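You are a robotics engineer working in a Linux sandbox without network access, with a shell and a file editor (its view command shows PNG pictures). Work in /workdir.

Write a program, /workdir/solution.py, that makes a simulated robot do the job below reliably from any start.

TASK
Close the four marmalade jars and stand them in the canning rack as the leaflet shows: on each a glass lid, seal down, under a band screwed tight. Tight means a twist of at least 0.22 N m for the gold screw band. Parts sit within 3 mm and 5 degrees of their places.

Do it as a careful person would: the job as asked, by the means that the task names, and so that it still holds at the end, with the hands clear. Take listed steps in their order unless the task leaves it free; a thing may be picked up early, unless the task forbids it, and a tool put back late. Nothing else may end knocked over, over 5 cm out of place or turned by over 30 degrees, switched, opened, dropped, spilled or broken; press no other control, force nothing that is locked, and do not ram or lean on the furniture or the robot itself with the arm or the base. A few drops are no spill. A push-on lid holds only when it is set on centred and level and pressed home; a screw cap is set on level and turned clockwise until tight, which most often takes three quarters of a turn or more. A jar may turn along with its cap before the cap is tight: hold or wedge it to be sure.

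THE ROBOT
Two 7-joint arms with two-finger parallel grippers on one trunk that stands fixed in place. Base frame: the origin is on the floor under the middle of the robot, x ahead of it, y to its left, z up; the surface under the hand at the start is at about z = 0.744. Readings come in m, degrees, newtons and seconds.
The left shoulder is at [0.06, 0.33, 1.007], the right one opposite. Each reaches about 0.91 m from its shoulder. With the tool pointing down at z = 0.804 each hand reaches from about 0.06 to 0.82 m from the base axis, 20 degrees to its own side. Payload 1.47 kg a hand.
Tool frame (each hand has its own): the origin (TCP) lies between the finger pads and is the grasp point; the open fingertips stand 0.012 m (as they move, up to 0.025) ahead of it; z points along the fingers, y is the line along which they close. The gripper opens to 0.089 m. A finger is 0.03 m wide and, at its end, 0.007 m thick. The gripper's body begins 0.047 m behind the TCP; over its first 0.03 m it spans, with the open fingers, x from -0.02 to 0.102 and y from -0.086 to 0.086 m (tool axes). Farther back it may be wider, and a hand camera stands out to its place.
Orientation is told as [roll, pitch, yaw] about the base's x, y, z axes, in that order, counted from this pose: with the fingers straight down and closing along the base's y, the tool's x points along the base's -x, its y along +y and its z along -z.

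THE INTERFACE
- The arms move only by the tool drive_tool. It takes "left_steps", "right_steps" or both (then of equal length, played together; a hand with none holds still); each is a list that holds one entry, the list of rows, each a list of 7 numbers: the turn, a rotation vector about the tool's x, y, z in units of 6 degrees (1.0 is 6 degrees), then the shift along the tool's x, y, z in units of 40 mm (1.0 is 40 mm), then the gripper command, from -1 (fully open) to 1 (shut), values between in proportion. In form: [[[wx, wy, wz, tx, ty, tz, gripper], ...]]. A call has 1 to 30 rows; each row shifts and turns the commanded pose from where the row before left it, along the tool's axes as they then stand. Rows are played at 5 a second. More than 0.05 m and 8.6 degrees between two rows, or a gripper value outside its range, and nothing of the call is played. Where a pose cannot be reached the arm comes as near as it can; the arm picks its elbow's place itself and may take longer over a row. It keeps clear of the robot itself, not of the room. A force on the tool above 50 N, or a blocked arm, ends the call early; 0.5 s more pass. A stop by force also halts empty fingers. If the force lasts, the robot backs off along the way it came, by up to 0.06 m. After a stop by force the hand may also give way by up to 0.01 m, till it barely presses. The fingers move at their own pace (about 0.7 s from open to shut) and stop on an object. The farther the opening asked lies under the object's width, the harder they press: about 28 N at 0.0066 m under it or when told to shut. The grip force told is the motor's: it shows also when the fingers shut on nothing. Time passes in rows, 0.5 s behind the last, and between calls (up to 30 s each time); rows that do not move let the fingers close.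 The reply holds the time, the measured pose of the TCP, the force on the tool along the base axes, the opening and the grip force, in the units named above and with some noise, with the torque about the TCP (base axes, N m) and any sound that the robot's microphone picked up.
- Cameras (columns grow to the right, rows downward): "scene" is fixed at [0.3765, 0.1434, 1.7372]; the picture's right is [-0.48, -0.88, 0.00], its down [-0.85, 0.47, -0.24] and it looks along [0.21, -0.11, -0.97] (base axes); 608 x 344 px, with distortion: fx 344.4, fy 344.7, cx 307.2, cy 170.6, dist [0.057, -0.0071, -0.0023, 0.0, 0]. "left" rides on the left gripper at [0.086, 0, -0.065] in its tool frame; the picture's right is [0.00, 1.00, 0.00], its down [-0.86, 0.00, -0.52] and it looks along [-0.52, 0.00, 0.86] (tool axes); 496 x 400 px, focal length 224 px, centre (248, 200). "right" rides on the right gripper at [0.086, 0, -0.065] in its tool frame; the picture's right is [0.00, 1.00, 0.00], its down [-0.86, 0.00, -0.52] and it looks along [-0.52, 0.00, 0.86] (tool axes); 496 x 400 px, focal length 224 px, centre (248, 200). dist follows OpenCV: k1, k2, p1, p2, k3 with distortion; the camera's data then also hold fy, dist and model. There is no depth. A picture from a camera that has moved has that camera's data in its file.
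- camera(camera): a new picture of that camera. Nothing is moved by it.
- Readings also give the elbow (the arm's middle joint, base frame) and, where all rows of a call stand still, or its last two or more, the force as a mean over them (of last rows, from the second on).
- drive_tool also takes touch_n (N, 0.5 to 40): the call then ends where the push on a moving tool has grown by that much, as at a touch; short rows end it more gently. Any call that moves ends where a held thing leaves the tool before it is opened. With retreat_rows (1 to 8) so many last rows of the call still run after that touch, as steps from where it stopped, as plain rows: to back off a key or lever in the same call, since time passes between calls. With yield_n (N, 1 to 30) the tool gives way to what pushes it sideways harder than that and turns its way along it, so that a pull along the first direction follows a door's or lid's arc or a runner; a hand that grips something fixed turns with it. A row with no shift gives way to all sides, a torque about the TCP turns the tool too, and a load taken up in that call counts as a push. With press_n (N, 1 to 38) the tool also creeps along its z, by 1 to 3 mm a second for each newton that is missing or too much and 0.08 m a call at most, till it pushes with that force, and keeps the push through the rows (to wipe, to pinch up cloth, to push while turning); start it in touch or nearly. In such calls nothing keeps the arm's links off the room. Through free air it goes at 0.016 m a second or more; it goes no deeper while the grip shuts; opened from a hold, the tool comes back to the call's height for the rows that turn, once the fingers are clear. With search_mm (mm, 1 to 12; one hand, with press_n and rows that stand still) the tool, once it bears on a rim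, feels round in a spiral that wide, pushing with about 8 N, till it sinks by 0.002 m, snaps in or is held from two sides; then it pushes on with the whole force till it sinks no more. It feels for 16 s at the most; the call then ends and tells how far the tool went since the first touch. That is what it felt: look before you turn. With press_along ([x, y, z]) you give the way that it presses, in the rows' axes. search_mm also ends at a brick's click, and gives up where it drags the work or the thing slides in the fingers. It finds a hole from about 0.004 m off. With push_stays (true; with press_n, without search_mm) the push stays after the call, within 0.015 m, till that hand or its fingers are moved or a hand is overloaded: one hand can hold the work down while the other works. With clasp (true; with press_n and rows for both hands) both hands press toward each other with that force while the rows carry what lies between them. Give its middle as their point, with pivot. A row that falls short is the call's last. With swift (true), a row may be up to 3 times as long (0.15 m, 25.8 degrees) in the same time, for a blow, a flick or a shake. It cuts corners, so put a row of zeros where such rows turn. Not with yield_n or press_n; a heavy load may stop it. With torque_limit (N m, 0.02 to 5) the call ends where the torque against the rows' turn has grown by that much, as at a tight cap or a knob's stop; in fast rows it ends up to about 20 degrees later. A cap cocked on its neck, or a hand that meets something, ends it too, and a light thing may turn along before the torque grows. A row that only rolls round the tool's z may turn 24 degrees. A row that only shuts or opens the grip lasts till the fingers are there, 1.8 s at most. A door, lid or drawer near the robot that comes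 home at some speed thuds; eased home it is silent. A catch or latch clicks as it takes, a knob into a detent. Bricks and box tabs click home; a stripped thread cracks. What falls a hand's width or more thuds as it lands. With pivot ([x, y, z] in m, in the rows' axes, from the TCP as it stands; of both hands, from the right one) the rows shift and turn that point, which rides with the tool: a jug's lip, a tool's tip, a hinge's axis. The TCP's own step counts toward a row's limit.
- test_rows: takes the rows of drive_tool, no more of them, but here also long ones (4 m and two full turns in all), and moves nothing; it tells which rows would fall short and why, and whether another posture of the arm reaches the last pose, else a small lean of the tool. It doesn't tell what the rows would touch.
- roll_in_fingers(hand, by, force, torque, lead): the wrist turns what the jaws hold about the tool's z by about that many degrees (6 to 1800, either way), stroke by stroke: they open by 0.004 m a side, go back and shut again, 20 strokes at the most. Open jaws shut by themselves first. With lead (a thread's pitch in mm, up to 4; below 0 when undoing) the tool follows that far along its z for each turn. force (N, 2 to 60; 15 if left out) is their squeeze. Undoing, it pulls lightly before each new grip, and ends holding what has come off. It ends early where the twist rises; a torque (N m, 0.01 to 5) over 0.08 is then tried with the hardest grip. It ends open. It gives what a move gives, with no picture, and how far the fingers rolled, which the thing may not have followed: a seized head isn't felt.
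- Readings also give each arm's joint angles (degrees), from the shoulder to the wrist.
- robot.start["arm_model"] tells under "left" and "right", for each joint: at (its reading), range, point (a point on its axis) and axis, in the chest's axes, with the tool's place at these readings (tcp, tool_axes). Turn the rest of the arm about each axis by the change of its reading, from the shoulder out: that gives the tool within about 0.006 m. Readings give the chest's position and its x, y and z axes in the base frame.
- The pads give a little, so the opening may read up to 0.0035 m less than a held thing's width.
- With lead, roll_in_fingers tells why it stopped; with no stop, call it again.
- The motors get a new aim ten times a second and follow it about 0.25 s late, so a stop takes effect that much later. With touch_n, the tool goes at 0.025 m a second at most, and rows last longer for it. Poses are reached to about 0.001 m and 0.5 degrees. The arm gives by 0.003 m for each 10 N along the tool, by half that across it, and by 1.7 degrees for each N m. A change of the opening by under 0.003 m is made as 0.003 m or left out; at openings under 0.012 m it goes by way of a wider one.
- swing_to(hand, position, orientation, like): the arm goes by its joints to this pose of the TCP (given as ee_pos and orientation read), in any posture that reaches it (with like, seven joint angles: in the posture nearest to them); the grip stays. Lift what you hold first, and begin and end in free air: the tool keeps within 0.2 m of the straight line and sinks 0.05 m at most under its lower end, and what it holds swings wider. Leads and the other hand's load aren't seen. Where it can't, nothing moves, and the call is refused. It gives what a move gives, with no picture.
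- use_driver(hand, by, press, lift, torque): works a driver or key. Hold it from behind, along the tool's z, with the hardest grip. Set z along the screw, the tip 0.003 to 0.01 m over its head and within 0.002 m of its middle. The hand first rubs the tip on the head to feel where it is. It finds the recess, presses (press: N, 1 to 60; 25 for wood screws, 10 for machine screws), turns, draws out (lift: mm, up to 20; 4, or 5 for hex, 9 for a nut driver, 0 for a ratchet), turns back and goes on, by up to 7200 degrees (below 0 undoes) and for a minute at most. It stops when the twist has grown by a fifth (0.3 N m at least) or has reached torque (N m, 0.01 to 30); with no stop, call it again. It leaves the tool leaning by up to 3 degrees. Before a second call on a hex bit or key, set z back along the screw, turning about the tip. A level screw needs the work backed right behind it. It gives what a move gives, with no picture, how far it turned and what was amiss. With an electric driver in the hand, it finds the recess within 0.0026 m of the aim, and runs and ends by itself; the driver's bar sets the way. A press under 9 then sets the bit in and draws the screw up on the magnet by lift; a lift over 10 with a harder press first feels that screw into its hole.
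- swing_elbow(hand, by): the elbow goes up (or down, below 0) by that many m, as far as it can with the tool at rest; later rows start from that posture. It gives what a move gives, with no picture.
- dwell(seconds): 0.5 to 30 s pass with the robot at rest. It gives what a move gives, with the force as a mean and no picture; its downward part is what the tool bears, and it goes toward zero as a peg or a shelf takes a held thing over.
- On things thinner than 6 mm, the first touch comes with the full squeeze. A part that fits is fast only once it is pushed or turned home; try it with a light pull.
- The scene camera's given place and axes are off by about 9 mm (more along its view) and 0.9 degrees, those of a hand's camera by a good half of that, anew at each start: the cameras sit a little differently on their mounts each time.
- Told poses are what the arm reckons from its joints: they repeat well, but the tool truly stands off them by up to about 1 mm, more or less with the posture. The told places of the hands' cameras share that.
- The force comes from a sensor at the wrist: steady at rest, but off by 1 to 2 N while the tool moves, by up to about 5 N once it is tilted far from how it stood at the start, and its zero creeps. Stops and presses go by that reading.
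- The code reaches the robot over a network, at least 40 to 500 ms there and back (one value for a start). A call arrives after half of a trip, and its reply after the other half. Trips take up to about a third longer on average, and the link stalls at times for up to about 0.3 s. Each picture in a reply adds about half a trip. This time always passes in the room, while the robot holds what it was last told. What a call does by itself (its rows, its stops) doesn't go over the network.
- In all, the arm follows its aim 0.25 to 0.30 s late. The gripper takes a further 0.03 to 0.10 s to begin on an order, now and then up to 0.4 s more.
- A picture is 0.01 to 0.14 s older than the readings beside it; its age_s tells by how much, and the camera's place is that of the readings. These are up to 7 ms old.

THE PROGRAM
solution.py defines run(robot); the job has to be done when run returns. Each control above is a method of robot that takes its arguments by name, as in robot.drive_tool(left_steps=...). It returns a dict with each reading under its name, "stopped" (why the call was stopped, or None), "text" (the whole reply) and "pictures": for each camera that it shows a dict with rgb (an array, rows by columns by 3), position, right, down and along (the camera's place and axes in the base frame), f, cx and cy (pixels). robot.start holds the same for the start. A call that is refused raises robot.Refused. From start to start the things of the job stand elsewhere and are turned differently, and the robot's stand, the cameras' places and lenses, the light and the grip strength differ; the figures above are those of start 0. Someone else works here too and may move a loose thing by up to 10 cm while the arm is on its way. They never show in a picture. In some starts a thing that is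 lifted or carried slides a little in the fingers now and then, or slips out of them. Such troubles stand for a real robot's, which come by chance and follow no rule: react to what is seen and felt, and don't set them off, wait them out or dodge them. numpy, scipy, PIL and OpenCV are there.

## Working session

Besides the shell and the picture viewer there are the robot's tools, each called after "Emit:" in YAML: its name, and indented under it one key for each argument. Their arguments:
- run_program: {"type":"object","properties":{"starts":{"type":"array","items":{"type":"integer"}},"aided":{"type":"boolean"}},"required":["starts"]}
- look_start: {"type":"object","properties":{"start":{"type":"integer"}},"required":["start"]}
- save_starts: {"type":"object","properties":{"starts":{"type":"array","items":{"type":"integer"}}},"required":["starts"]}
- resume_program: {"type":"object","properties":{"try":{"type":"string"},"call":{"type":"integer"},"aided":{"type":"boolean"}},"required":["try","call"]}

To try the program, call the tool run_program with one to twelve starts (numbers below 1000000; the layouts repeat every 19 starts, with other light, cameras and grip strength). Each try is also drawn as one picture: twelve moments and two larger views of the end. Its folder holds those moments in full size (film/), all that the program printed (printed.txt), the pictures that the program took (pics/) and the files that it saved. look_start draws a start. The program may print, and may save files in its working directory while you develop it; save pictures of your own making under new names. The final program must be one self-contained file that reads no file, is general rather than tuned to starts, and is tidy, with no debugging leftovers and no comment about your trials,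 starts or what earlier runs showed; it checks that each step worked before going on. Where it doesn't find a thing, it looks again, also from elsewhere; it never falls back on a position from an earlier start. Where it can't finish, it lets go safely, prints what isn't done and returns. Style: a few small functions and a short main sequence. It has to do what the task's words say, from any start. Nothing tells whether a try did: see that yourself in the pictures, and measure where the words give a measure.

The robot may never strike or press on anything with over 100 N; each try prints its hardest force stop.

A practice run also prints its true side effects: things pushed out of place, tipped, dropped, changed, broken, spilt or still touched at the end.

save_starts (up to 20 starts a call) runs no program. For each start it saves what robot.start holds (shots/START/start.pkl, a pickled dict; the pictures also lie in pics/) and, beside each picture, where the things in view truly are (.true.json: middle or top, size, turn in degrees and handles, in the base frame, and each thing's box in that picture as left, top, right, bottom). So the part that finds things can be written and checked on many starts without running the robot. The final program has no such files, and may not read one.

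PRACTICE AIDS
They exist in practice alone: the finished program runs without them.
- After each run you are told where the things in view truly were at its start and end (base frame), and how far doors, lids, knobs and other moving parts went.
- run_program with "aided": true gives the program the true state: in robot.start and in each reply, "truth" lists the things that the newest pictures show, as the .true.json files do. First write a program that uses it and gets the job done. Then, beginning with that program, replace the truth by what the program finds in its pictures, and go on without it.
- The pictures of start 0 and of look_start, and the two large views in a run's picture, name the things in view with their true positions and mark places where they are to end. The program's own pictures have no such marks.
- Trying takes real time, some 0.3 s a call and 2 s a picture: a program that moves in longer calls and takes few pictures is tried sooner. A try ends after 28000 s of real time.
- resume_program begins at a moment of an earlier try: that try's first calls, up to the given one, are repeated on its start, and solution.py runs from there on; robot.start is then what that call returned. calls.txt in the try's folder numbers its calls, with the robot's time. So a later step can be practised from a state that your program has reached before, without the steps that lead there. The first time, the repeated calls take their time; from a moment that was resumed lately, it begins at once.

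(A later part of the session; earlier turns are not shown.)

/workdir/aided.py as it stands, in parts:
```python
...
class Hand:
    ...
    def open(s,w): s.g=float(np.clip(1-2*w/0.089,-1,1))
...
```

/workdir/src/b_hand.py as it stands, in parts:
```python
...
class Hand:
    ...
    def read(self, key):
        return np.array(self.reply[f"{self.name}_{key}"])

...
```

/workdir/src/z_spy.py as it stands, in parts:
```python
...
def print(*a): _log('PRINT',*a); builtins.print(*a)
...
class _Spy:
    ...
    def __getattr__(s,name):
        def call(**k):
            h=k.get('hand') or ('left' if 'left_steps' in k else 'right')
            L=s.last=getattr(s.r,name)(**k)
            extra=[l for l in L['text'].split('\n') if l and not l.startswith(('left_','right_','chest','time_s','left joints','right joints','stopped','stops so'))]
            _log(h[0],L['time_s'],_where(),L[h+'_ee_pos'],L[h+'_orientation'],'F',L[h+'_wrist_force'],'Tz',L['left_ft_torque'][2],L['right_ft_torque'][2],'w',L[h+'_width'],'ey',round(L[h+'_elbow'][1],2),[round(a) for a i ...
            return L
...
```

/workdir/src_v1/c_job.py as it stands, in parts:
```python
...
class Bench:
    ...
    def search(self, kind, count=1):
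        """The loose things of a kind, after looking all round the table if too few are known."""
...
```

```bash
cd /workdir && ./S 025; for r in 8 18 4; do echo == $r; grep -n -E "^LOOK [0-9]+ stand_in_rack|^SIGHT \('closed jar', array.*array|^PLACE \('closed" runs/025_start$r/log.txt | sed -E "s/np.float64//; s/array//g; s/\(' lid[^)]*\)//g; s/\('rack[^)]*\)//g" | cut -c1-170; done
```

```text
== 025_start18 ey 0.37 {'jar': (0.1, 1.0), 'lid': (0.0, 0.4), 'band': (-0.4, 5.0), 'clos': (-0.2, 0.0)}
    129 r 224.7 put_on_band.set_on_jar [0.4208, -0.002, 0.8461] [0.4 ['the right tool went since the first touch: [-0.0006, -0.0025, -0.0049]']
== 025_start4 ey 0.38 {'jar': (-0.2, 0.4), 'lid': (-0.3, 0.1), 'band': (-0.4, 5.2), 'clos': (-0.4, 0.3)}
    308 r 464.8 put_on_band.set_on_jar [0.3447, -0.0013, 0.8411] [0. ['the right tool went since the first touch: [0.0003, -0.0036, -0.0063]']
== 025_start8 ey 0.41 {'jar': (-3.6, 0.4), 'lid': (-0.1, 0.2), 'band': (-0.3, 4.9), 'clos': (-0.2, 19.8)}
    257 close_next_jar: the jar caught on the cup | r 359.8 stand_in_rack.place.lower [0.7462, -0.0414, 0.8531] [0.2, 30.3, -158.4]
    589 close_next_jar: the jar caught on the cup | r 748.8 stand_in_rack.place.lower [0.7609, -0.1319, 0.8508] [0.0, 29.9, -165.7]
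    790 r 1027.9 put_on_band.set_on_jar [0.4044, -0.0008, 0.8364] [0 ['the right tool went since the first touch: [-0.0012, -0.001, -0.0001]']
    799 close_next_jar: the fingers missed the band | r 1049.0 put_on_band.grip.set_fingers [0.4049, -0.0041, 0.8319] [-0.3, 0.0, -8.7]
    825 l 1093.3 fetch_jar.survey.hover.move [0.4106, 0.2574, 0.9548 ['the left forearm leant on something, up to 9 N']
    826 l 1094.2 fetch_jar.survey [0.4108, 0.2576, 0.9551] [0.1, 30. ['the left forearm leant on something, up to 12 N']
    828 l 1098.0 fetch_jar.survey.hover.move [0.5825, 0.1333, 0.9556 ['the left forearm leant on something, up to 14 N']
    885 r 1196.2 hold_jar.move [0.4101, -0.0625, 0.8909] [0.1, 29.9, ['right hand out of reach, approached as far as the arm can: row 7 (row 7: joint 7 at its end (1 is at the shoulder); short by 0.006 m and 5.0 degrees)']
    886 close_next_jar: the right hand did not get where it was sent | r 1196.2 hold_jar.move [0.4101, -0.0625, 0.8909] [0.1, 29.9, -92.5]
    911 l 1241.6 fetch_jar.survey.hover.move [0.427, 0.2707, 0.9546] ['the left forearm leant on something, up to 18 N']
    912 close_next_jar: the left hand did not get where it was sent | l 1241.6 fetch_jar.survey.hover.move [0.427, 0.2707, 0.9546] [-0.5, 30.4, 170.6]
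    913 r 1242.5 back_off.release.set_fingers [0.5, -0.3002, 0.9355] ['the left forearm leant on something, up to 5 N']
    914 l 1243.3 back_off.release.set_fingers [0.4273, 0.2711, 0.954 ['the left forearm leant on something, up to 6 N']
    915 l 1245.0 look_at_rack.hover.make_room.rest [0.4998, 0.2998,  ['the left forearm leant on something, up to 7 N']
    938 l 1283.0 fetch_jar.survey.hover.move [0.4105, 0.2566, 0.9537 ['the left forearm leant on something, up to 37 N', 'hardest press of base, trunk or arm so far: 37 N']
    939 l 1283.9 fetch_jar.survey [0.4109, 0.2571, 0.9539] [0.1, 29. ['the left forearm leant on something, up to 39 N', 'hardest press of base, trunk or arm so far: 39 N']
    941 l 1287.5 fetch_jar.survey.hover.move [0.4137, 0.2597, 0.9562 ['the left forearm leant on something, up to 56 N', 'hardest press of base, trunk or arm so far: 53 N']
    942 close_next_jar: the left hand did not get where it was sent | l 1287.5 fetch_jar.survey.hover.move [0.4137, 0.2597, 0.9562] [0.3, 30.3, 169.0]
    943 r 1288.3 back_off.release.set_fingers [0.5, -0.2996, 0.9351] ['hardest press of base, trunk or arm so far: 53 N']
    944 l 1289.2 back_off.release.set_fingers [0.4137, 0.2595, 0.956 ['hardest press of base, trunk or arm so far: 53 N']
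    945 l 1290.8 look_at_rack.hover.make_room.rest [0.5003, 0.3006,  ['hardest press of base, trunk or arm so far: 53 N']
    946 r 1293.1 look_at_rack.hover.move [0.6362, -0.1041, 0.9158] [ ['hardest press of base, trunk or arm so far: 53 N']
    947 r 1294.0 look_at_rack [0.636, -0.1043, 0.9159] [0.1, 29.9, - ['hardest press of base, trunk or arm so far: 53 N']
    949 r 1296.1 fetch_jar.survey.hover.move [0.6796, -0.2559, 0.954 ['hardest press of base, trunk or arm so far: 53 N']
    950 r 1297.0 fetch_jar.survey [0.6796, -0.2555, 0.9548] [-0.3, 3 ['hardest press of base, trunk or arm so far: 53 N']
    952 r 1301.6 fetch_jar.survey.hover.move [0.4453, -0.1184, 0.955 ['hardest press of base, trunk or arm so far: 53 N']
    953 r 1302.5 fetch_jar.survey [0.4452, -0.1186, 0.9549] [0.2, 30 ['hardest press of base, trunk or arm so far: 53 N']
    955 r 1305.5 fetch_jar.survey.hover.make_room.rest [0.4999, -0.3 ['hardest press of base, trunk or arm so far: 53 N']
    956 l 1307.7 fetch_jar.survey.hover.move [0.444, 0.1187, 0.9557] ['hardest press of base, trunk or arm so far: 53 N']
    957 l 1308.6 fetch_jar.survey [0.4442, 0.119, 0.9558] [0.0, 29.9 ['hardest press of base, trunk or arm so far: 53 N']
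    959 l 1312.6 fetch_jar.survey.hover.move [0.6811, 0.2532, 0.9554 ['hardest press of base, trunk or arm so far: 53 N']
    960 l 1313.4 fetch_jar.survey [0.6811, 0.2536, 0.9553] [0.3, 30. ['hardest press of base, trunk or arm so far: 53 N']
    962 l 1318.6 fetch_jar.survey.hover.move [0.7599, 0.3495, 0.956] ['hardest press of base, trunk or arm so far: 53 N']
    963 l 1319.5 fetch_jar.survey [0.7596, 0.3494, 0.9558] [0.0, 30. ['hardest press of base, trunk or arm so far: 53 N']
    965 l 1324.8 fetch_jar.survey.hover.move [0.5196, 0.3481, 0.9565 ['hardest press of base, trunk or arm so far: 53 N']
    966 l 1325.7 fetch_jar.survey [0.5197, 0.3481, 0.9564] [-0.2, 29 ['hardest press of base, trunk or arm so far: 53 N']
    968 l 1329.1 fetch_jar.survey.hover.move [0.41, 0.2582, 0.9543]  ['the left forearm leant on something, up to 16 N', 'hardest press of base, trunk or arm so far: 53 N']
    969 l 1329.9 fetch_jar.survey [0.4101, 0.2583, 0.9545] [-0.3, 29 ['the left forearm leant on something, up to 19 N', 'hardest press of base, trunk or arm so far: 53 N']
    971 l 1332.8 fetch_jar.survey.hover.move [0.4138, 0.2556, 0.9556 ['the left forearm leant on something, up to 34 N', 'hardest press of base, trunk or arm so far: 53 N']
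    972 close_next_jar: the left hand did not get where it was sent | l 1332.8 fetch_jar.survey.hover.move [0.4138, 0.2556, 0.9556] [-0.2, 29.9, 167.7]
    973 r 1333.6 back_off.release.set_fingers [0.5, -0.3001, 0.9355] ['the left forearm leant on something, up to 8 N', 'hardest press of base, trunk or arm so far: 53 N']
    974 l 1334.5 back_off.release.set_fingers [0.4138, 0.2557, 0.955 ['the left forearm leant on something, up to 8 N', 'hardest press of base, trunk or arm so far: 53 N']
    975 l 1336.1 look_at_rack.hover.make_room.rest [0.5004, 0.3, 0.9 ['the left forearm leant on something, up to 9 N', 'hardest press of base, trunk or arm so far: 53 N']
    976 r 1339.2 look_at_rack.hover.move [0.6357, -0.1053, 0.9161] [ ['hardest press of base, trunk or arm so far: 53 N']
    977 r 1340.1 look_at_rack [0.6357, -0.1052, 0.9159] [0.2, 30.1,  ['hardest press of base, trunk or arm so far: 53 N']
    979 r 1342.4 fetch_jar.survey.hover.move [0.6805, -0.2554, 0.955 ['hardest press of base, trunk or arm so far: 53 N']
    980 r 1343.2 fetch_jar.survey [0.6804, -0.2552, 0.9553] [-0.2, 2 ['hardest press of base, trunk or arm so far: 53 N']
    982 r 1347.5 fetch_jar.survey.hover.move [0.4454, -0.1188, 0.955 ['hardest press of base, trunk or arm so far: 53 N']
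    983 r 1348.3 fetch_jar.survey [0.4454, -0.119, 0.9549] [0.0, 30. ['hardest press of base, trunk or arm so far: 53 N']
    985 r 1352.2 fetch_jar.survey.hover.make_room.rest [0.4995, -0.2 ['hardest press of base, trunk or arm so far: 53 N']
    986 l 1354.2 fetch_jar.survey.hover.move [0.4449, 0.1187, 0.9548 ['hardest press of base, trunk or arm so far: 53 N']
    987 l 1355.1 fetch_jar.survey [0.4449, 0.1188, 0.9548] [-0.3, 29 ['hardest press of base, trunk or arm so far: 53 N']
    989 l 1359.1 fetch_jar.survey.hover.move [0.6801, 0.2551, 0.9549 ['hardest press of base, trunk or arm so far: 53 N']
    990 l 1359.9 fetch_jar.survey [0.6802, 0.2546, 0.9552] [0.0, 30. ['hardest press of base, trunk or arm so far: 53 N']
    992 l 1364.8 fetch_jar.survey.hover.move [0.7599, 0.3496, 0.9553 ['hardest press of base, trunk or arm so far: 53 N']
    993 l 1365.6 fetch_jar.survey [0.7597, 0.3494, 0.9556] [0.3, 30. ['hardest press of base, trunk or arm so far: 53 N']
    995 l 1370.8 fetch_jar.survey.hover.move [0.5203, 0.3474, 0.9556 ['hardest press of base, trunk or arm so far: 53 N']
    996 l 1371.7 fetch_jar.survey [0.5204, 0.3474, 0.9557] [0.1, 29. ['hardest press of base, trunk or arm so far: 53 N']
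    998 l 1375.0 fetch_jar.survey.hover.move [0.411, 0.2576, 0.9554] ['the left forearm leant on something, up to 10 N', 'hardest press of base, trunk or arm so far: 53 N']
    999 l 1375.9 fetch_jar.survey [0.411, 0.2577, 0.9554] [0.0, 30.0 ['the left forearm leant on something, up to 12 N', 'hardest press of base, trunk or arm so far: 53 N']
    1001 l 1379.8 fetch_jar.survey.hover.move [0.5823, 0.1328, 0.9551 ['the left forearm leant on something, up to 12 N', 'hardest press of base, trunk or arm so far: 53 N']
    1002 l 1380.7 fetch_jar.survey [0.5822, 0.1333, 0.9549] [0.0, 30. ['hardest press of base, trunk or arm so far: 53 N']
    1004 l 1384.9 fetch_jar.survey.hover.make_room.rest [0.4999, 0.30 ['hardest press of base, trunk or arm so far: 53 N']
    1005 r 1388.4 fetch_jar.survey.hover.move [0.337, 0.0175, 0.9558] ['hardest press of base, trunk or arm so far: 53 N']
    1006 r 1389.2 fetch_jar.survey [0.3369, 0.0175, 0.9557] [-0.2, 30 ['hardest press of base, trunk or arm so far: 53 N']
    1008 r 1392.7 fetch_jar.survey.hover.move [0.3432, -0.2151, 0.955 ['hardest press of base, trunk or arm so far: 53 N']
    1009 r 1393.5 fetch_jar.survey [0.3433, -0.2148, 0.956] [0.4, 29. ['hardest press of base, trunk or arm so far: 53 N']
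    1011 r 1396.7 fetch_jar.examine.hover.move [0.3758, -0.0252, 0.90 ['hardest press of base, trunk or arm so far: 53 N']
    1012 r 1397.6 fetch_jar.examine [0.3758, -0.0257, 0.9056] [-0.2,  ['hardest press of base, trunk or arm so far: 53 N']
    1014 r 1401.5 hold_jar.move [0.4252, -0.076, 0.8858] [0.0, 30.2,  ['hardest press of base, trunk or arm so far: 53 N']
    1015 l 1405.2 hold_jar.move [0.4035, 0.0499, 0.8806] [0.1, -45.2, ['hardest press of base, trunk or arm so far: 53 N']
    1016 r 1406.0 hold_jar.confirm [0.4251, -0.0763, 0.8857] [0.0, 30 ['hardest press of base, trunk or arm so far: 53 N']
    1018 l 1408.1 hold_jar.reach_down.lower.move [0.4047, 0.013, 0.86 ['hardest press of base, trunk or arm so far: 53 N']
    1019 l 1409.3 hold_jar.reach_down.lower.move [0.4034, 0.0132, 0.8 ['hardest press of base, trunk or arm so far: 53 N']
    1020 l 1415.0 hold_jar.reach_down.lower [0.4036, 0.0131, 0.7801]  ['hardest press of base, trunk or arm so far: 53 N']
    1021 l 1416.8 hold_jar.grip.set_fingers [0.4039, 0.0133, 0.7804]  ['hardest press of base, trunk or arm so far: 53 N']
    1022 r 1417.7 hold_jar.confirm [0.4251, -0.0763, 0.8857] [0.0, 30 ['hardest press of base, trunk or arm so far: 53 N']
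    1024 r 1420.1 hold_jar.move [0.4051, -0.0041, 0.8753] [0.1, 29.9, ['hardest press of base, trunk or arm so far: 53 N']
    1025 r 1421.3 hold_jar.reach_down.lower.move [0.4046, -0.004, 0.8 ['hardest press of base, trunk or arm so far: 53 N']
    1026 r 1422.6 hold_jar.reach_down.lower.move [0.4049, -0.0046, 0. ['hardest press of base, trunk or arm so far: 53 N']
    1027 r 1424.8 hold_jar.reach_down.lower [0.4044, -0.0034, 0.8282] ['hardest press of base, trunk or arm so far: 53 N']
    1030 r 1425.7 tighten.tighten.take [0.4044, -0.0034, 0.8284] [0.1 ['hardest press of base, trunk or arm so far: 53 N']
    1032 r 1427.7 tighten.tighten.take.grip.set_fingers [0.4043, -0.0 ['hardest press of base, trunk or arm so far: 53 N']
    1034 r 1433.4 tighten.tighten.twist [0.4025, -0.0037, 0.8281] [0. ['hardest press of base, trunk or arm so far: 53 N']
    1035 r 1434.5 tighten.tighten.release.set_fingers [0.4026, -0.002 ['hardest press of base, trunk or arm so far: 53 N']
    1036 r 1436.1 tighten.tighten.move [0.4052, -0.0047, 0.8274] [0.1 ['hardest press of base, trunk or arm so far: 53 N']
    1037 r 1437.0 tighten.tighten.take [0.4053, -0.0046, 0.8275] [0.1 ['hardest press of base, trunk or arm so far: 53 N']
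    1039 r 1439.0 tighten.tighten.take.grip.set_fingers [0.405, -0.00 ['hardest press of base, trunk or arm so far: 53 N']
    1041 r 1444.7 tighten.tighten.twist [0.4022, -0.0047, 0.8273] [0. ['hardest press of base, trunk or arm so far: 53 N']
    1042 r 1445.7 tighten.tighten.release.set_fingers [0.4021, -0.004 ['hardest press of base, trunk or arm so far: 53 N']
    1043 r 1447.6 tighten.tighten.move [0.4052, -0.004, 0.8278] [-0.2 ['hardest press of base, trunk or arm so far: 53 N']
    1044 r 1448.5 tighten.tighten.take [0.4052, -0.004, 0.8279] [-0.1 ['hardest press of base, trunk or arm so far: 53 N']
    1046 r 1450.4 tighten.tighten.take.grip.set_fingers [0.4047, -0.0 ['hardest press of base, trunk or arm so far: 53 N']
    1048 r 1456.1 tighten.tighten.twist [0.4023, -0.0046, 0.8276] [-0 ['hardest press of base, trunk or arm so far: 53 N']
    1049 r 1457.2 tighten.tighten.release.set_fingers [0.4025, -0.003 ['hardest press of base, trunk or arm so far: 53 N']
    1050 r 1459.0 tighten.tighten.move [0.4048, -0.0047, 0.8277] [0.0 ['hardest press of base, trunk or arm so far: 53 N']
    1051 r 1459.9 tighten.tighten.take [0.4053, -0.0046, 0.8282] [0.1 ['hardest press of base, trunk or arm so far: 53 N']
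    1053 r 1461.7 tighten.tighten.take.grip.set_fingers [0.4049, -0.0 ['hardest press of base, trunk or arm so far: 53 N']
    1055 r 1467.4 tighten.tighten.twist [0.4025, -0.0046, 0.8279] [-0 ['hardest press of base, trunk or arm so far: 53 N']
    1056 r 1468.5 tighten.tighten.release.set_fingers [0.4025, -0.004 ['hardest press of base, trunk or arm so far: 53 N']
    1057 r 1470.3 tighten.tighten.move [0.4053, -0.0038, 0.8277] [0.2 ['hardest press of base, trunk or arm so far: 53 N']
    1058 r 1471.2 tighten.tighten.take [0.4053, -0.0037, 0.8277] [0.2 ['hardest press of base, trunk or arm so far: 53 N']
    1060 r 1473.2 tighten.tighten.take.grip.set_fingers [0.4047, -0.0 ['hardest press of base, trunk or arm so far: 53 N']
    1062 r 1478.8 tighten.tighten.twist [0.4025, -0.0041, 0.8274] [0. ['hardest press of base, trunk or arm so far: 53 N']
    1063 r 1479.9 tighten.tighten.release.set_fingers [0.4024, -0.004 ['hardest press of base, trunk or arm so far: 53 N']
    1064 r 1481.8 tighten.tighten.move [0.4049, -0.0036, 0.8274] [0.0 ['hardest press of base, trunk or arm so far: 53 N']
    1065 r 1482.6 tighten.tighten.take [0.4048, -0.0035, 0.8274] [-0. ['hardest press of base, trunk or arm so far: 53 N']
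    1067 r 1484.4 tighten.tighten.take.grip.set_fingers [0.4047, -0.0 ['hardest press of base, trunk or arm so far: 53 N']
    1069 r 1490.1 tighten.tighten.twist [0.4028, -0.0038, 0.8273] [-0 ['hardest press of base, trunk or arm so far: 53 N']
    1070 r 1491.2 tighten.tighten.release.set_fingers [0.4033, -0.003 ['hardest press of base, trunk or arm so far: 53 N']
    1071 r 1493.0 tighten.tighten.move [0.4046, -0.004, 0.8279] [-0.1 ['hardest press of base, trunk or arm so far: 53 N']
< truncated lines 117-216 >
...r: 53 N']
    1224 r 1655.1 put_on_band.set_on_jar.pick.reach_down.lower [0.628 ['hardest press of base, trunk or arm so far: 53 N']
    1225 r 1656.0 put_on_band.set_on_jar.pick.take [0.629, -0.3937, 0 ['hardest press of base, trunk or arm so far: 53 N']
    1227 r 1658.0 put_on_band.set_on_jar.pick.take.grip.set_fingers [ ['hardest press of base, trunk or arm so far: 53 N']
    1229 r 1662.8 put_on_band.set_on_jar.carry [0.4261, -0.057, 0.872 ['hardest press of base, trunk or arm so far: 53 N']
    1230 r 1663.7 put_on_band.set_on_jar.confirm [0.4264, -0.0573, 0. ['hardest press of base, trunk or arm so far: 53 N']
    1233 r 1667.0 put_on_band.set_on_jar.place.move [0.4055, 0.0002,  ['hardest press of base, trunk or arm so far: 53 N']
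    1234 r 1668.3 put_on_band.set_on_jar.place.lower.move [0.4056, -0 ['hardest press of base, trunk or arm so far: 53 N']
    1235 r 1669.5 put_on_band.set_on_jar.place.lower.move [0.4057, -0 ['hardest press of base, trunk or arm so far: 53 N']
    1236 r 1672.1 put_on_band.set_on_jar.place.lower [0.4065, 0.0009, ['hardest press of base, trunk or arm so far: 53 N']
    1238 r 1673.1 put_on_band.set_on_jar.release.set_fingers [0.4062, ['hardest press of base, trunk or arm so far: 53 N']
    1239 r 1675.8 put_on_band.move [0.4055, 0.0016, 0.834] [0.1, 0.0, ['hardest press of base, trunk or arm so far: 53 N']
    1240 r 1677.6 put_on_band.grip.set_fingers [0.4056, 0.0018, 0.834 ['hardest press of base, trunk or arm so far: 53 N']
    1241 r 1681.7 put_on_band [0.4061, 0.0014, 0.8313] [0.1, 0.1, 95. ['hardest press of base, trunk or arm so far: 53 N']
    1242 r 1683.1 put_on_band.release.set_fingers [0.4061, 0.0014, 0. ['hardest press of base, trunk or arm so far: 53 N']
    1243 r 1687.2 put_on_band.move [0.4053, 0.0016, 0.83] [0.3, 0.3,  ['hardest press of base, trunk or arm so far: 53 N']
    1244 r 1691.1 put_on_band.move [0.4058, 0.0014, 0.8309] [0.2, -0. ['hardest press of base, trunk or arm so far: 53 N']
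    1245 r 1692.9 put_on_band.grip.set_fingers [0.406, 0.0016, 0.8312 ['hardest press of base, trunk or arm so far: 53 N']
    1246 r 1696.8 put_on_band [0.4065, 0.003, 0.829] [-0.2, -0.2, 95. ['hardest press of base, trunk or arm so far: 53 N']
    1247 r 1698.2 put_on_band.release.set_fingers [0.4065, 0.0031, 0. ['hardest press of base, trunk or arm so far: 53 N']
    1248 r 1699.7 put_on_band.rise.move [0.4058, 0.0018, 0.8819] [-0. ['hardest press of base, trunk or arm so far: 53 N']
    1249 r 1705.6 hold_jar.move [0.4273, -0.0758, 0.8857] [-0.2, 29.8 ['hardest press of base, trunk or arm so far: 53 N']
    1250 l 1709.4 hold_jar.move [0.4066, 0.0517, 0.8796] [-0.1, -45.1 ['hardest press of base, trunk or arm so far: 53 N']
    1251 r 1710.2 hold_jar.confirm [0.4271, -0.0756, 0.8856] [-0.2, 2 ['hardest press of base, trunk or arm so far: 53 N']
    1253 l 1713.0 hold_jar.reach_down.lower.move [0.4074, 0.0155, 0.8 ['hardest press of base, trunk or arm so far: 53 N']
    1254 l 1714.3 hold_jar.reach_down.lower.move [0.4062, 0.0152, 0.8 ['hardest press of base, trunk or arm so far: 53 N']
    1255 l 1719.9 hold_jar.reach_down.lower [0.4066, 0.015, 0.7798] [ ['hardest press of base, trunk or arm so far: 53 N']
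    1256 l 1721.8 hold_jar.grip.set_fingers [0.4066, 0.0148, 0.7799]  ['hardest press of base, trunk or arm so far: 53 N']
    1257 r 1722.6 hold_jar.confirm [0.4271, -0.0756, 0.8856] [-0.2, 2 ['hardest press of base, trunk or arm so far: 53 N']
    1259 r 1724.9 hold_jar.move [0.4074, -0.0027, 0.8747] [0.3, 29.8, ['hardest press of base, trunk or arm so far: 53 N']
    1260 r 1726.2 hold_jar.reach_down.lower.move [0.4072, -0.0039, 0. ['hardest press of base, trunk or arm so far: 53 N']
    1261 r 1727.4 hold_jar.reach_down.lower.move [0.4072, -0.0018, 0. ['hardest press of base, trunk or arm so far: 53 N']
    1262 r 1729.9 hold_jar.reach_down.lower [0.4085, -0.0035, 0.8277] ['hardest press of base, trunk or arm so far: 53 N']
    1265 r 1730.8 tighten.tighten.take [0.4084, -0.0035, 0.8279] [-0. ['hardest press of base, trunk or arm so far: 53 N']
    1267 r 1732.8 tighten.tighten.take.grip.set_fingers [0.4078, -0.0 ['hardest press of base, trunk or arm so far: 53 N']
    1269 r 1734.2 tighten.tighten.twist [0.4073, -0.0043, 0.828] [-0. ['hardest press of base, trunk or arm so far: 53 N']
    1270 r 1735.1 tighten.tighten.twist [0.4072, -0.0043, 0.828] [-0. ['hardest press of base, trunk or arm so far: 53 N']
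    1272 r 1736.0 tighten.tighten.twist [0.407, -0.0044, 0.828] [-0.2 ['hardest press of base, trunk or arm so far: 53 N']
    1274 r 1736.8 tighten.tighten.twist [0.4068, -0.0044, 0.828] [-0. ['hardest press of base, trunk or arm so far: 53 N']
    1276 r 1737.7 tighten.tighten.twist [0.4068, -0.0051, 0.8281] [-0 ['hardest press of base, trunk or arm so far: 53 N']
    1278 r 1738.6 tighten.tighten.twist [0.4067, -0.0047, 0.8281] [-0 ['hardest press of base, trunk or arm so far: 53 N']
    1280 r 1739.4 tighten.tighten.twist [0.4066, -0.0046, 0.828] [-0. ['hardest press of base, trunk or arm so far: 53 N']
    1282 r 1740.3 tighten.tighten.twist [0.4065, -0.005, 0.8281] [-0. ['hardest press of base, trunk or arm so far: 53 N']
    1284 r 1741.2 tighten.tighten.twist [0.4063, -0.0047, 0.8281] [-0 ['hardest press of base, trunk or arm so far: 53 N']
    1286 r 1742.0 tighten.tighten.twist [0.4059, -0.0046, 0.8283] [-0 ['hardest press of base, trunk or arm so far: 53 N']
    1288 r 1742.9 tighten.tighten.twist [0.4058, -0.0042, 0.8283] [-0 ['hardest press of base, trunk or arm so far: 53 N']
    1290 r 1743.7 tighten.tighten.twist [0.4056, -0.0042, 0.8282] [-0 ['hardest press of base, trunk or arm so far: 53 N']
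    1292 r 1744.6 tighten.tighten.twist [0.4055, -0.0043, 0.8282] [-0 ['hardest press of base, trunk or arm so far: 53 N']
    1294 r 1745.5 tighten.tighten.twist [0.4051, -0.0042, 0.8282] [-0 ['hardest press of base, trunk or arm so far: 53 N']
    1297 r 1746.5 tighten.release.set_fingers [0.4054, -0.0043, 0.828 ['hardest press of base, trunk or arm so far: 53 N']
    1298 r 1748.0 tighten.move [0.408, -0.0029, 0.8278] [0.3, 29.7, - ['hardest press of base, trunk or arm so far: 53 N']
    1299 r 1749.6 tighten.grip.set_fingers [0.4074, -0.0032, 0.8277]  ['hardest press of base, trunk or arm so far: 53 N']
    1300 r 1750.5 tighten [0.4076, -0.0033, 0.8277] [0.2, 29.7, -74.4 ['hardest press of base, trunk or arm so far: 53 N']
    1302 r 1751.3 tighten [0.4078, -0.0034, 0.8277] [0.2, 29.8, -73.8 ['hardest press of base, trunk or arm so far: 53 N']
    1304 r 1752.3 tighten [0.4079, -0.0033, 0.8277] [0.2, 29.8, -72.6 ['hardest press of base, trunk or arm so far: 53 N']
    1306 r 1753.2 tighten [0.408, -0.0032, 0.8276] [0.2, 29.8, -71.4] ['hardest press of base, trunk or arm so far: 53 N']
    1308 r 1754.1 tighten [0.4079, -0.0031, 0.8276] [0.2, 29.8, -69.9 ['hardest press of base, trunk or arm so far: 53 N']
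    1310 r 1754.9 tighten [0.408, -0.0031, 0.8276] [0.2, 29.8, -68.8] ['hardest press of base, trunk or arm so far: 53 N']
    1312 r 1756.2 tighten.release.set_fingers [0.408, -0.0031, 0.8276 ['hardest press of base, trunk or arm so far: 53 N']
    1313 r 1757.5 tighten.move [0.4083, -0.0026, 0.8275] [0.1, 29.9,  ['hardest press of base, trunk or arm so far: 53 N']
    1315 r 1758.3 tighten.tighten.take [0.4083, -0.0027, 0.8275] [0.1 ['hardest press of base, trunk or arm so far: 53 N']
    1317 r 1760.1 tighten.tighten.take.grip.set_fingers [0.4075, -0.0 ['hardest press of base, trunk or arm so far: 53 N']
    1319 r 1762.0 tighten.tighten.twist [0.4066, -0.0029, 0.8274] [-0 ['hardest press of base, trunk or arm so far: 53 N']
    1320 r 1762.8 tighten.tighten.twist [0.4064, -0.003, 0.8274] [-0. ['hardest press of base, trunk or arm so far: 53 N']
    1322 r 1763.7 tighten.tighten.twist [0.4061, -0.0031, 0.8275] [-0 ['hardest press of base, trunk or arm so far: 53 N']
    1324 r 1764.6 tighten.tighten.twist [0.4061, -0.0034, 0.8274] [-0 ['hardest press of base, trunk or arm so far: 53 N']
    1326 r 1765.4 tighten.tighten.twist [0.4062, -0.003, 0.8275] [-0. ['hardest press of base, trunk or arm so far: 53 N']
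    1328 r 1766.3 tighten.tighten.twist [0.406, -0.0031, 0.8275] [-0. ['hardest press of base, trunk or arm so far: 53 N']
    1330 r 1767.2 tighten.tighten.twist [0.4061, -0.0033, 0.8275] [-0 ['hardest press of base, trunk or arm so far: 53 N']
    1332 r 1768.0 tighten.tighten.twist [0.4059, -0.0032, 0.8275] [-0 ['hardest press of base, trunk or arm so far: 53 N']
    1334 r 1768.9 tighten.tighten.twist [0.4057, -0.0032, 0.8275] [-0 ['hardest press of base, trunk or arm so far: 53 N']
    1336 r 1769.8 tighten.tighten.twist [0.4058, -0.0029, 0.8275] [-0 ['hardest press of base, trunk or arm so far: 53 N']
    1338 r 1770.7 tighten.tighten.twist [0.4053, -0.003, 0.8274] [-0. ['hardest press of base, trunk or arm so far: 53 N']
    1340 r 1771.5 tighten.tighten.twist [0.4053, -0.0031, 0.8274] [-0 ['hardest press of base, trunk or arm so far: 53 N']
    1342 l 1772.8 stand_in_rack.set_fingers [0.4062, 0.0149, 0.7799]  ['hardest press of base, trunk or arm so far: 53 N']
    1343 l 1774.5 stand_in_rack.move [0.4066, 0.0618, 0.8659] [0.0, - ['hardest press of base, trunk or arm so far: 53 N']
    1344 l 1775.9 stand_in_rack.carry.make_room.rest.rise.move [0.406 ['hardest press of base, trunk or arm so far: 53 N']
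    1345 l 1778.2 stand_in_rack.carry.make_room.rest [0.5002, 0.3006, ['hardest press of base, trunk or arm so far: 53 N']
    1346 r 1782.3 stand_in_rack.carry [0.6072, -0.1667, 0.901] [0.1,  ['hardest press of base, trunk or arm so far: 53 N']
    1347 r 1783.2 stand_in_rack [0.6068, -0.1667, 0.9008] [0.1, 30.1, ['hardest press of base, trunk or arm so far: 53 N']
    1350 r 1785.0 stand_in_rack.place.move [0.6675, -0.1438, 0.9008]  ['hardest press of base, trunk or arm so far: 53 N']
    1351 r 1786.5 stand_in_rack.place.lower.move [0.6675, -0.143, 0.8 ['hardest press of base, trunk or arm so far: 53 N']
    1352 r 1787.8 stand_in_rack.place.lower.move [0.6674, -0.1433, 0. ['hardest press of base, trunk or arm so far: 53 N']
    1353 r 1791.3 stand_in_rack.place.lower [0.6665, -0.1435, 0.8315] ['hardest press of base, trunk or arm so far: 53 N']
    1355 r 1792.4 stand_in_rack.release.set_fingers [0.6667, -0.1437, ['hardest press of base, trunk or arm so far: 53 N']
    1356 r 1793.9 stand_in_rack.rise.move [0.6666, -0.1436, 0.8858] [ ['hardest press of base, trunk or arm so far: 53 N']
    1357 r 1795.3 finish.look_at_rack.hover.move [0.6366, -0.1056, 0. ['hardest press of base, trunk or arm so far: 53 N']
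    1358 r 1796.2 finish.look_at_rack [0.6367, -0.1052, 0.9148] [0.1, ['hardest press of base, trunk or arm so far: 53 N']
    1360 r 1798.9 finish.rest [0.4999, -0.299, 0.9345] [0.0, 0.1, -18 ['hardest press of base, trunk or arm so far: 53 N']
== 8
250:LOOK 38 stand_in_rack   (' jar', [0.701, -0.068, 0.848], 106.0, 0) ('band', [0.701, -0.068, 0.888], 37.0, 0)
251:SIGHT ('closed jar', ([-40.2,   0.1,  86. ]), ([-42.8,  -0. ,  84.6]), ([-42.2,  -1.7,  85.1]))
256:PLACE ('closed jar', (19.4), ([753.6, -38.1, 739.4]), ([ 0.1, -0.7, 19.4]))
380:LOOK 55 stand_in_rack   (' jar', [0.699, -0.069, 0.849], 110.0, 0) ('band', [0.699, -0.069, 0.889], 38.0, 0)
381:SIGHT ('closed jar', ([-40.9,  -0.4,  83.7]), ([-41.7,   0. ,  83.1]), ([-41.5,   0.4,  84. ]))
386:PLACE ('closed jar', (0.0), ([754.5, -38. , 739.4]), ([ 0.4, -0. ,  0. ]))
582:LOOK 71 stand_in_rack  (' jar', [0.705, -0.157, 0.85], 121.0, 0)  ('band', [0.705, -0.157, 0.89], 0.0, 0)
583:SIGHT ('closed jar', ([-40. ,  -0.1,  82.5]), ([-41. ,   0. ,  82.1]), ([-40.6,   0.3,  82.8]))
588:PLACE ('closed jar', (19.8), ([ 766. , -131. ,  739.4]), ([ 0.1,  0.4, 19.8]))
710:LOOK 88 stand_in_rack  (' jar', [0.706, -0.156, 0.849], 125.0, 0)  ('band', [0.706, -0.156, 0.888], 2.0, 0)
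711:SIGHT ('closed jar', ([-41.1,  -0.3,  83.9]), ([-42.6,  -0. ,  83.5]), ([-42.2,  -1.8,  83.6]))
716:PLACE ('closed jar', (0.1), ([ 766.3, -130.6,  739.4]), ([-0.6,  0.3,  0.1]))
1159:LOOK 165 stand_in_rack (' jar', [0.606, -0.08, 0.848], -133.0, 0)  ('band', [0.606, -0.08, 0.888], 83.0, 0)
1160:SIGHT ('closed jar', ([-41.7,   0.1,  82.4]), ([-42.1,   0. ,  82.3]), ([-42.4,  -0.5,  82.5]))
1165:PLACE ('closed jar', (0.3), ([661. , -49.4, 739.4]), ([1. , 0.5, 0.3]))
1348:LOOK 181 stand_in_rack  (' jar', [0.613, -0.166, 0.849], -171.0, 0) ('band', [0.613, -0.166, 0.889], 31.0, 0)
1349:SIGHT ('closed jar', ([-42. ,  -0.4,  82.7]), ([-41.9,   0. ,  82.4]), ([-41.4,  -0.2,  83.2]))
1354:PLACE ('closed jar', (-0.2), ([ 672.2, -142.4,  739.4]), ([-1. ,  0.5, -0.2]))
== 18
218:LOOK 32 stand_in_rack   (' jar', [0.725, -0.09, 0.858], 61.0, 0) ('band', [0.725, -0.09, 0.898], 40.0, 0)
219:SIGHT ('closed jar', ([-40.9,  -0.3,  83.4]), ([-41.6,   0. ,  82.7]), ([-41.5,   0.4,  83.7]))
224:PLACE ('closed jar', (-0.2), ([782.5, -61.9, 748.7]), ([-0.1,  0.3, -0.2]))
390:LOOK 49 stand_in_rack  (' jar', [0.706, -0.178, 0.859], 157.0, 0)  ('band', [0.707, -0.177, 0.899], 30.0, 0)
391:SIGHT ('closed jar', ([-40.9,   0.4,  83.2]), ([-41.6,  -0. ,  82.3]), ([-41.2,   0.6,  83.2]))
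396:PLACE ('closed jar', (0.0), ([ 768.3, -154.6,  748.7]), ([0.6, 0.4, 0. ]))
586:LOOK 65 stand_in_rack (' jar', [0.634, -0.077, 0.858], 75.0, 0)  ('band', [0.633, -0.077, 0.898], 38.0, 0)
587:SIGHT ('closed jar', ([-41.1,   0.6,  82.9]), ([-42.1,   0. ,  82.1]), ([-42. ,   0.1,  82.8]))
592:PLACE ('closed jar', (-0.1), ([689.4, -48. , 748.7]), ([ 0.3,  0.2, -0.1]))
811:LOOK 83 stand_in_rack  (' jar', [0.617, -0.161, 0.857], -176.0, 0) ('band', [0.617, -0.161, 0.897], 14.0, 0)
812:SIGHT ('closed jar', ([-40.1,   0.5,  83.1]), ([-41.2,   0. ,  82.8]), ([-40.8,   0.1,  84. ]))
817:PLACE ('closed jar', (0.0), ([ 675.5, -140.7,  748.7]), ([ 0.7, -0.3,  0. ]))
== 4
225:LOOK 32 stand_in_rack  (' jar', [0.648, -0.007, 0.855], 164.0, 0)  ('band', [0.648, -0.007, 0.895], 24.0, 0)
226:SIGHT ('closed jar', ([-42.1,  -0.5,  80.3]), ([-41.7,   0. ,  81.8]), ([-41.9,  -0.1,  81.5]))
231:PLACE ('closed jar', (-0.4), ([702.6,  29.6, 745.5]), ([ 0.2,  1.5, -0.4]))
393:LOOK 48 stand_in_rack  (' jar', [0.641, -0.095, 0.854], 152.0, 0)  ('band', [0.642, -0.095, 0.894], 68.0, 0)
394:SIGHT ('closed jar', ([-40.5,  -0.3,  81.1]), ([-41.7,   0. ,  81.9]), ([-41.5,  -0.4,  81.5]))
399:PLACE ('closed jar', (0.2), ([698.8, -64.1, 745.5]), ([ 1.2, -0.7,  0.2]))
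571:LOOK 64 stand_in_rack (' jar', [0.558, -0.005, 0.854], 58.0, 0)   ('band', [0.558, -0.005, 0.894], 51.0, 0)
572:SIGHT ('closed jar', ([-40.2,   0.1,  81.6]), ([-41.1,   0. ,  82.5]), ([-40.9,   0. ,  82.4]))
577:PLACE ('closed jar', (0.3), ([608.4,  32.6, 745.5]), ([0. , 1.1, 0.3]))
744:LOOK 80 stand_in_rack  (' jar', [0.549, -0.093, 0.856], -132.0, 0) ('band', [0.55, -0.093, 0.895], 72.0, 0)
745:SIGHT ('closed jar', ([-40. ,  -0.1,  82.4]), ([-42. ,  -0. ,  82.4]), ([-40.4,   0.3,  82.6]))
750:PLACE ('closed jar', (-0.2), ([605.1, -60.9, 745.5]), ([ 0.6,  0.8, -0.2]))
```

```bash
cd /workdir && python3 - <<'E'
s=open('src/z_spy.py').read().replace("'stopped','stops so'","'stopped','stops so','hardest'")
open('src/z_spy.py','w').write(s)
s=open('S').read()
s=s.replace("""    for i,l in enumerate(L):
""","""    n=0
    for i,l in enumerate(L):
        if "['hardest" in l: continue
        if 'leant' in l:
            n+=1
            if n>2: continue
        if 'since the first' in l: print('   ',i+1,'search',l[-30:]); continue
""")
open('S','w').write(s)
E
./L 025_start8 780,801 175; ./L 025_start8 880,885 240; grep -n "LOOK" runs/025_start8/log.txt | sed -n '99,112p' | cut -c1-170; python3 - <<'E'
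import re,collections
for r in ('025_start18','025_start4'):
    D=collections.defaultdict(float)
    for l in open(f'/workdir/runs/{r}/log.txt'):
        if l[:2]=='l ': k=l.split()[2]; D[k]=max(D[k],float(re.search(r' ey (\S+)',l).group(1)))
    print({k:v for k,v in D.items() if v>.335})
E
```

```text
r 1000.0 put_on_band.set_on_jar.carry [0.4256, -0.0556, 0.8692] [0.1, -0.1, -70.1] F [0.4, 0.3, -0.4] w 0.0561 [33, 5, 4, 128, -1, 47, -72]  
r 1000.9 put_on_band.set_on_jar.confirm [0.4258, -0.056, 0.8692] [0.1, -0.1, -70.1] F [0.5, 0.3, -0.4] w 0.0561 [33, 5, 4, 128, -1, 47, -73]  
LOOK 99 put_on_band.set_on_jar.confirm (' jar', [0.405, 0.0, 0.775], -31.0, 0) (' lid', [0.406, 0.0, 0.817], -110.0, 0) ('band', [0.426, -0.056, 0.853], -80.0, 0)
SIGHT ('band', ([-0.6,  0.2, 27.1]), ([-0.4, -0. , 27.4]), ([-0.8, -0.7, 27.2]))
r 1004.0 put_on_band.set_on_jar.place.move [0.405, 0.0003, 0.8692] [0.1, -0.1, -70.1] F [0.9, 0.5, -0.2] w 0.0561 [37, 9, 7, 124, -2, 48, -65]  
r 1005.2 put_on_band.set_on_jar.place.lower.move [0.4054, 0.0002, 0.8659] [0.1, -0.1, -70.1] F [0.6, -0.1, -0.1] w 0.0561 [37, 9, 7, 124, -2, 47, -65]  
r 1006.5 put_on_band.set_on_jar.place.lower.move [0.4057, 0.0004, 0.8583] [0.1, -0.1, -70.1] F [0.1, 0.2, 0.0] w 0.0561 [37, 10, 7, 124, -2, 46, -65]  
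r 1008.8 put_on_band.set_on_jar.place.lower [0.4056, 0.0003, 0.8417] [0.1, -0.1, -70.1] F [0.4, 0.7, 0.0] w 0.0561 [40, 12, 4, 125, -1, 43, -65] stopped in row 8 (right hand):
PLACE ('band', (4.9), ([ 4.055e+02, -1.000e-01,  8.094e+02]), ([ 0.3, -0. ,  4.9]))
r 1010.5 put_on_band.set_on_jar [0.4056, 0.0004, 0.8394] [0.1, -0.1, -70.1] F [0.3, 0.4, 0.0] w 0.0561 [40, 12, 4, 125, -1, 43, -65]  
r 1027.9 put_on_band.set_on_jar [0.4044, -0.0008, 0.8364] [0.3, -0.3, -68.4] F [3.2, -1.1, 4.2] w 0.0555 [39, 12, 5, 126, -2, 42, -66]  ['the right tool went since the first t
r 1029.4 put_on_band.set_on_jar.release.set_fingers [0.4044, -0.0011, 0.8364] [0.3, -0.2, -68.5] F [0.4, 0.2, -0.1] w 0.0717 [39, 12, 5, 126, -2, 42, -66]  
r 1032.1 put_on_band.move [0.4015, 0.0015, 0.8317] [0.2, 0.3, -8.8] F [0.4, 0.2, 0.0] w 0.0717 [31, 13, 13, 126, -4, 42, -124]  
r 1033.7 put_on_band.grip.set_fingers [0.4017, 0.0013, 0.8319] [0.2, 0.3, -8.8] F [0.4, 0.6, -0.1] w 0.0555 [31, 13, 13, 126, -4, 42, -124]  
r 1037.6 put_on_band [0.4016, 0.0039, 0.8294] [0.3, -0.3, 95.3] F [-2.5, 1.8, 5.8] w 0.0552 [57, 13, -13, 126, 5, 42, 125]  
r 1039.3 put_on_band.release.set_fingers [0.4015, 0.004, 0.8294] [0.2, -0.3, 95.2] F [0.3, 0.8, 0.0] w 0.0717 [57, 13, -13, 126, 5, 42, 126]  
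r 1043.4 put_on_band.move [0.4029, -0.0012, 0.8288] [0.1, -0.3, -129.3] F [-0.9, 1.4, 0.4] w 0.0717 [40, 13, 4, 126, -2, 42, -6]  
r 1047.3 put_on_band.move [0.405, -0.0049, 0.8317] [-0.6, 0.0, -8.8] F [-0.7, 0.8, 0.4] w 0.0717 [28, 13, 16, 126, -6, 43, -124]  
r 1049.0 put_on_band.grip.set_fingers [0.4049, -0.0041, 0.8319] [-0.3, 0.0, -8.7] F [0.5, 0.8, -0.6] w 0.0 [28, 13, 16, 126, -6, 42, -124]  
PRINT close_next_jar: the fingers missed the band
r 1050.4 back_off.release.set_fingers [0.405, -0.0045, 0.8317] [-0.3, 0.0, -8.6] F [0.5, 0.8, 0.1] w 0.0717 [28, 13, 16, 126, -6, 42, -124]  
r 1051.9 back_off.rise.move [0.4056, -0.0042, 0.8856] [0.0, 0.2, -8.6] F [0.6, 0.5, 0.2] w 0.0717 [26, 7, 17, 123, -2, 50, -126]  
r 1185.3 fetch_jar.set_on_work_spot.set_fingers [0.404, -0.0132, 0.7803] [-0.4, -40.0, 90.0] F [-1.0, 0.5, -2.0] w 0.0795 [-27, 53, 66, 117, 151, -20, -45]  
r 1187.0 fetch_jar.set_on_work_spot.rise.move [0.404, -0.0136, 0.8704] [0.2, -40.2, 89.7] F [-0.7, 0.7, -2.0] w 0.0795 [-34, 48, 79, 115, 155, -30, -42]  
r 1191.8 fetch_jar.examine.hover.move [0.3747, -0.0274, 0.9058] [0.1, 30.0, -136.0] F [1.4, 0.0, -1.3] w 0.0795 [-31, 43, 102, 136, 100, -52, -106]  
r 1192.7 fetch_jar.examine [0.3748, -0.0274, 0.9058] [0.1, 29.9, -136.1] F [1.3, 0.2, -1.1] w 0.0795 [-31, 43, 102, 136, 100, -52, -106]  
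LOOK 117 fetch_jar.examine (' jar', [0.404, 0.0, 0.775], -56.0, 0) (' lid', [0.404, 0.001, 0.817], -125.0, 0) ('band', [0.404, 0.0, 0.818], 12.0, 0)
r 1196.2 hold_jar.move [0.4101, -0.0625, 0.8909] [0.1, 29.9, -92.5] F [-0.6, 0.3, -1.6] w 0.0795 [-30, 95, 114, 122, 96, -83, -175]  ['right hand out of reach, approached as far as the arm can: row 7 (row 7: joint 7 at its end (1 is at the 
782:LOOK 99 put_on_band.set_on_jar.confirm (' jar', [0.405, 0.0, 0.775], -31.0, 0) (' lid', [0.406, 0.0, 0.817], -110.0, 0) ('band', [0.426, -0.056, 0.853], -80.0, 0)
805:LOOK 100 look_at_rack ('rack', [0.714, -0.091, 0.763], -83.0, 0)
808:LOOK 101 fetch_jar.survey
811:LOOK 102 fetch_jar.survey (' jar', [0.395, -0.102, 0.763], -174.0, 90) (' lid', [0.4, -0.146, 0.762], 5.0, 91) ('band', [0.399, -0.144, 0.763], -174.0, 90)
815:LOOK 103 fetch_jar.survey
818:LOOK 104 fetch_jar.survey
821:LOOK 105 fetch_jar.survey
824:LOOK 106 fetch_jar.survey
827:LOOK 107 fetch_jar.survey
830:LOOK 108 fetch_jar.survey (' lid', [0.607, 0.064, 0.742], -87.0, 0)
834:LOOK 109 fetch_jar.survey
837:LOOK 110 fetch_jar.survey
840:LOOK 111 fetch_jar.survey
843:LOOK 112 fetch_jar.survey
{'calibrate.rest': 0.34, 'fetch_jar.survey.hover.move': 0.37, 'fetch_jar.survey': 0.37}
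{'calibrate.rest': 0.34, 'fetch_jar.survey.hover.move': 0.36, 'fetch_jar.survey': 0.36, 'fetch_jar.examine.hover.make_room.rest': 0.34, 'hold_jar.move': 0.35, 'stand_in_rack.move': 0.34, 'stand_in_rack.carry.make_room.rest.rise.move': 0.36, 'fetch_jar.pick.move': 0.34, 'fetch_jar.pick.confirm': 0.34, 'fetch_jar.pick.reach_down.lower.move': 0.34, 'fetch_jar.pick.reach_down.lower': 0.34, 'fetch_jar.pick.take': 0.34, 'fetch_jar.pick.take.grip.set_fingers': 0.34, 'fetch_jar.set_on_work_spot.rise.move': 0.34, 'fetch_jar.examine.hover.make_room.rest.rise.move': 0.38}
```

```bash
cd /workdir && cat > t6.py <<'E'
import re,glob,sys,numpy as np
for r in [g for a in sys.argv[1:] for g in sorted(glob.glob(f'runs/{a}*'))]:
    L=open(r+'/log.txt').read().split('\n')
    for i,l in enumerate(L):
        if l.startswith("PLACE ('band'"):
            h=float(re.search(r'float64\((.*?)\)',l).group(1))
            look=[x for x in L[:i] if x.startswith('LOOK')][-1]
            tr={k:np.array(eval(v)) for k,v in re.findall(r"\('(....)', (\[.*?\])",look) if eval(v)[2]>.765}
            j=tr.get(' jar',tr.get(' lid'))
            out=[]
            for x in L[i-1:i+14]:
                if x[:2]!='r ' or 'set_fingers' in x or 'hold' in x or 'rise' in x: continue
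                p=np.array(eval(re.search(r'\[.*?\]',x).group(0))); F=eval(re.search(r' F (\[.*?\])',x).group(1)); w=x.split()[2]
                d=(p-j)*1e3-[0,0,60]; out.append(('S' if 'since' in x else 'P' if w.endswith('jar') else w.split('.')[-1][0])+'(%.0f %.0f %.1f)'%tuple(d))
            if h>2 or len(sys.argv)==2: print(r[5:],i+1,h,*out)
E
python3 t6.py 019 025 016
```

```text
019_start15 376 4.7 l(0 1 6.8) P(1 0 1.9) m(0 0 -4.0) p(2 1 -6.8) m(1 1 -7.0) m(0 1 -3.8) p(1 0 -5.8)
019_start17 427 3.9 l(1 2 7.0) P(1 2 6.1) S(3 1 2.4) m(2 1 0.4) p(4 2 -2.0) m(3 1 -3.8) m(3 1 -2.4) p(4 2 -4.7)
025_start18 127 5.0 l(1 1 7.5) P(2 1 7.1) S(1 -1 2.1) m(0 -0 -1.7) p(1 0 -4.7) m(0 -0 -6.0) m(-0 0 -4.6) p(2 2 -6.8)
025_start4 306 5.2 l(0 3 6.3) P(0 3 5.2) S(1 -0 -0.9) m(1 -1 -1.0) p(2 -1 -3.7) m(1 -1 -5.3) m(1 -0 -4.2) p(1 0 -6.3)
025_start8 788 4.9 l(1 0 6.7) P(1 0 4.4) S(-1 -1 1.4) m(-4 2 -3.3) p(-3 4 -5.6) m(-2 -1 -6.2) m(0 -5 -3.3)
016_start0 125 4.8 l(2 0 6.6) S(1 0 1.3) m(1 0 -1.0) r(2 1 -3.7) m(1 1 -2.7) m(1 1 0.5) r(2 2 -2.0)
016_start13 125 4.6 l(2 2 6.4) S(2 2 2.0) m(1 2 -1.9) r(0 4 -3.9) m(1 1 -5.6) m(2 -0 -4.4) r(4 0 -5.9)
016_start14 245 4.5 l(-0 0 7.1) S(0 3 2.1) m(-0 0 0.3) r(1 3 -2.2) m(-0 0 -3.7) m(-1 -1 -2.5) r(1 -0 -3.7)
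016_start14 366 4.9 l(0 3 7.2) S(-1 3 1.8) m(-1 3 -1.2) r(-2 5 -3.5) m(-0 1 -5.6) m(-0 0 -3.3) r(2 0 -4.9)
016_start17 124 5.0 l(0 2 8.1) S(4 4 2.7) m(0 2 0.4) r(-1 2 -1.2) m(-0 2 -2.5) m(0 2 -0.8) r(2 2 -2.9)
016_start18 499 4.9 l(1 1 7.2) S(1 1 2.0) m(1 3 -1.6) r(1 4 -4.5) m(1 1 -5.6) m(1 -1 -4.6) r(2 0 -6.1)
016_start2 247 4.8 l(1 1 5.6) S(1 2 -0.0) m(-1 3 -4.0) r(-1 4 -6.4) m(1 3 -5.9) m(2 1 -3.1) r(3 0 -4.5)
016_start9 498 4.8 l(1 2 5.0) S(-1 1 -0.6) m(-1 2 -4.2) r(0 3 -6.6) m(-0 0 -7.0) m(-1 -1 -4.5) r(1 1 -6.0)
```

```bash
cd /workdir && grep -n -E " (1008|1010|1027|1029|1037)\." runs/025_start8/calls.txt | cut -c1-140; sed -n 1,3p runs/025_start8/calls.txt | cut -c1-140; sed -n 790p runs/025_start8/log.txt | cut -c130-400
```

```text
633:633 1008.8 s drive_tool
634:634 1010.5 s drive_tool
635:635 1027.9 s drive_tool
636:636 1029.4 s drive_tool
639:639 1037.6 s drive_tool
1 3.7 s swing_to
2 7.6 s swing_to
3 9.6 s drive_tool
39, 12, 5, 126, -2, 42, -66]  ['the right tool went since the first touch: [-0.0012, -0.001, -0.0001]']
```

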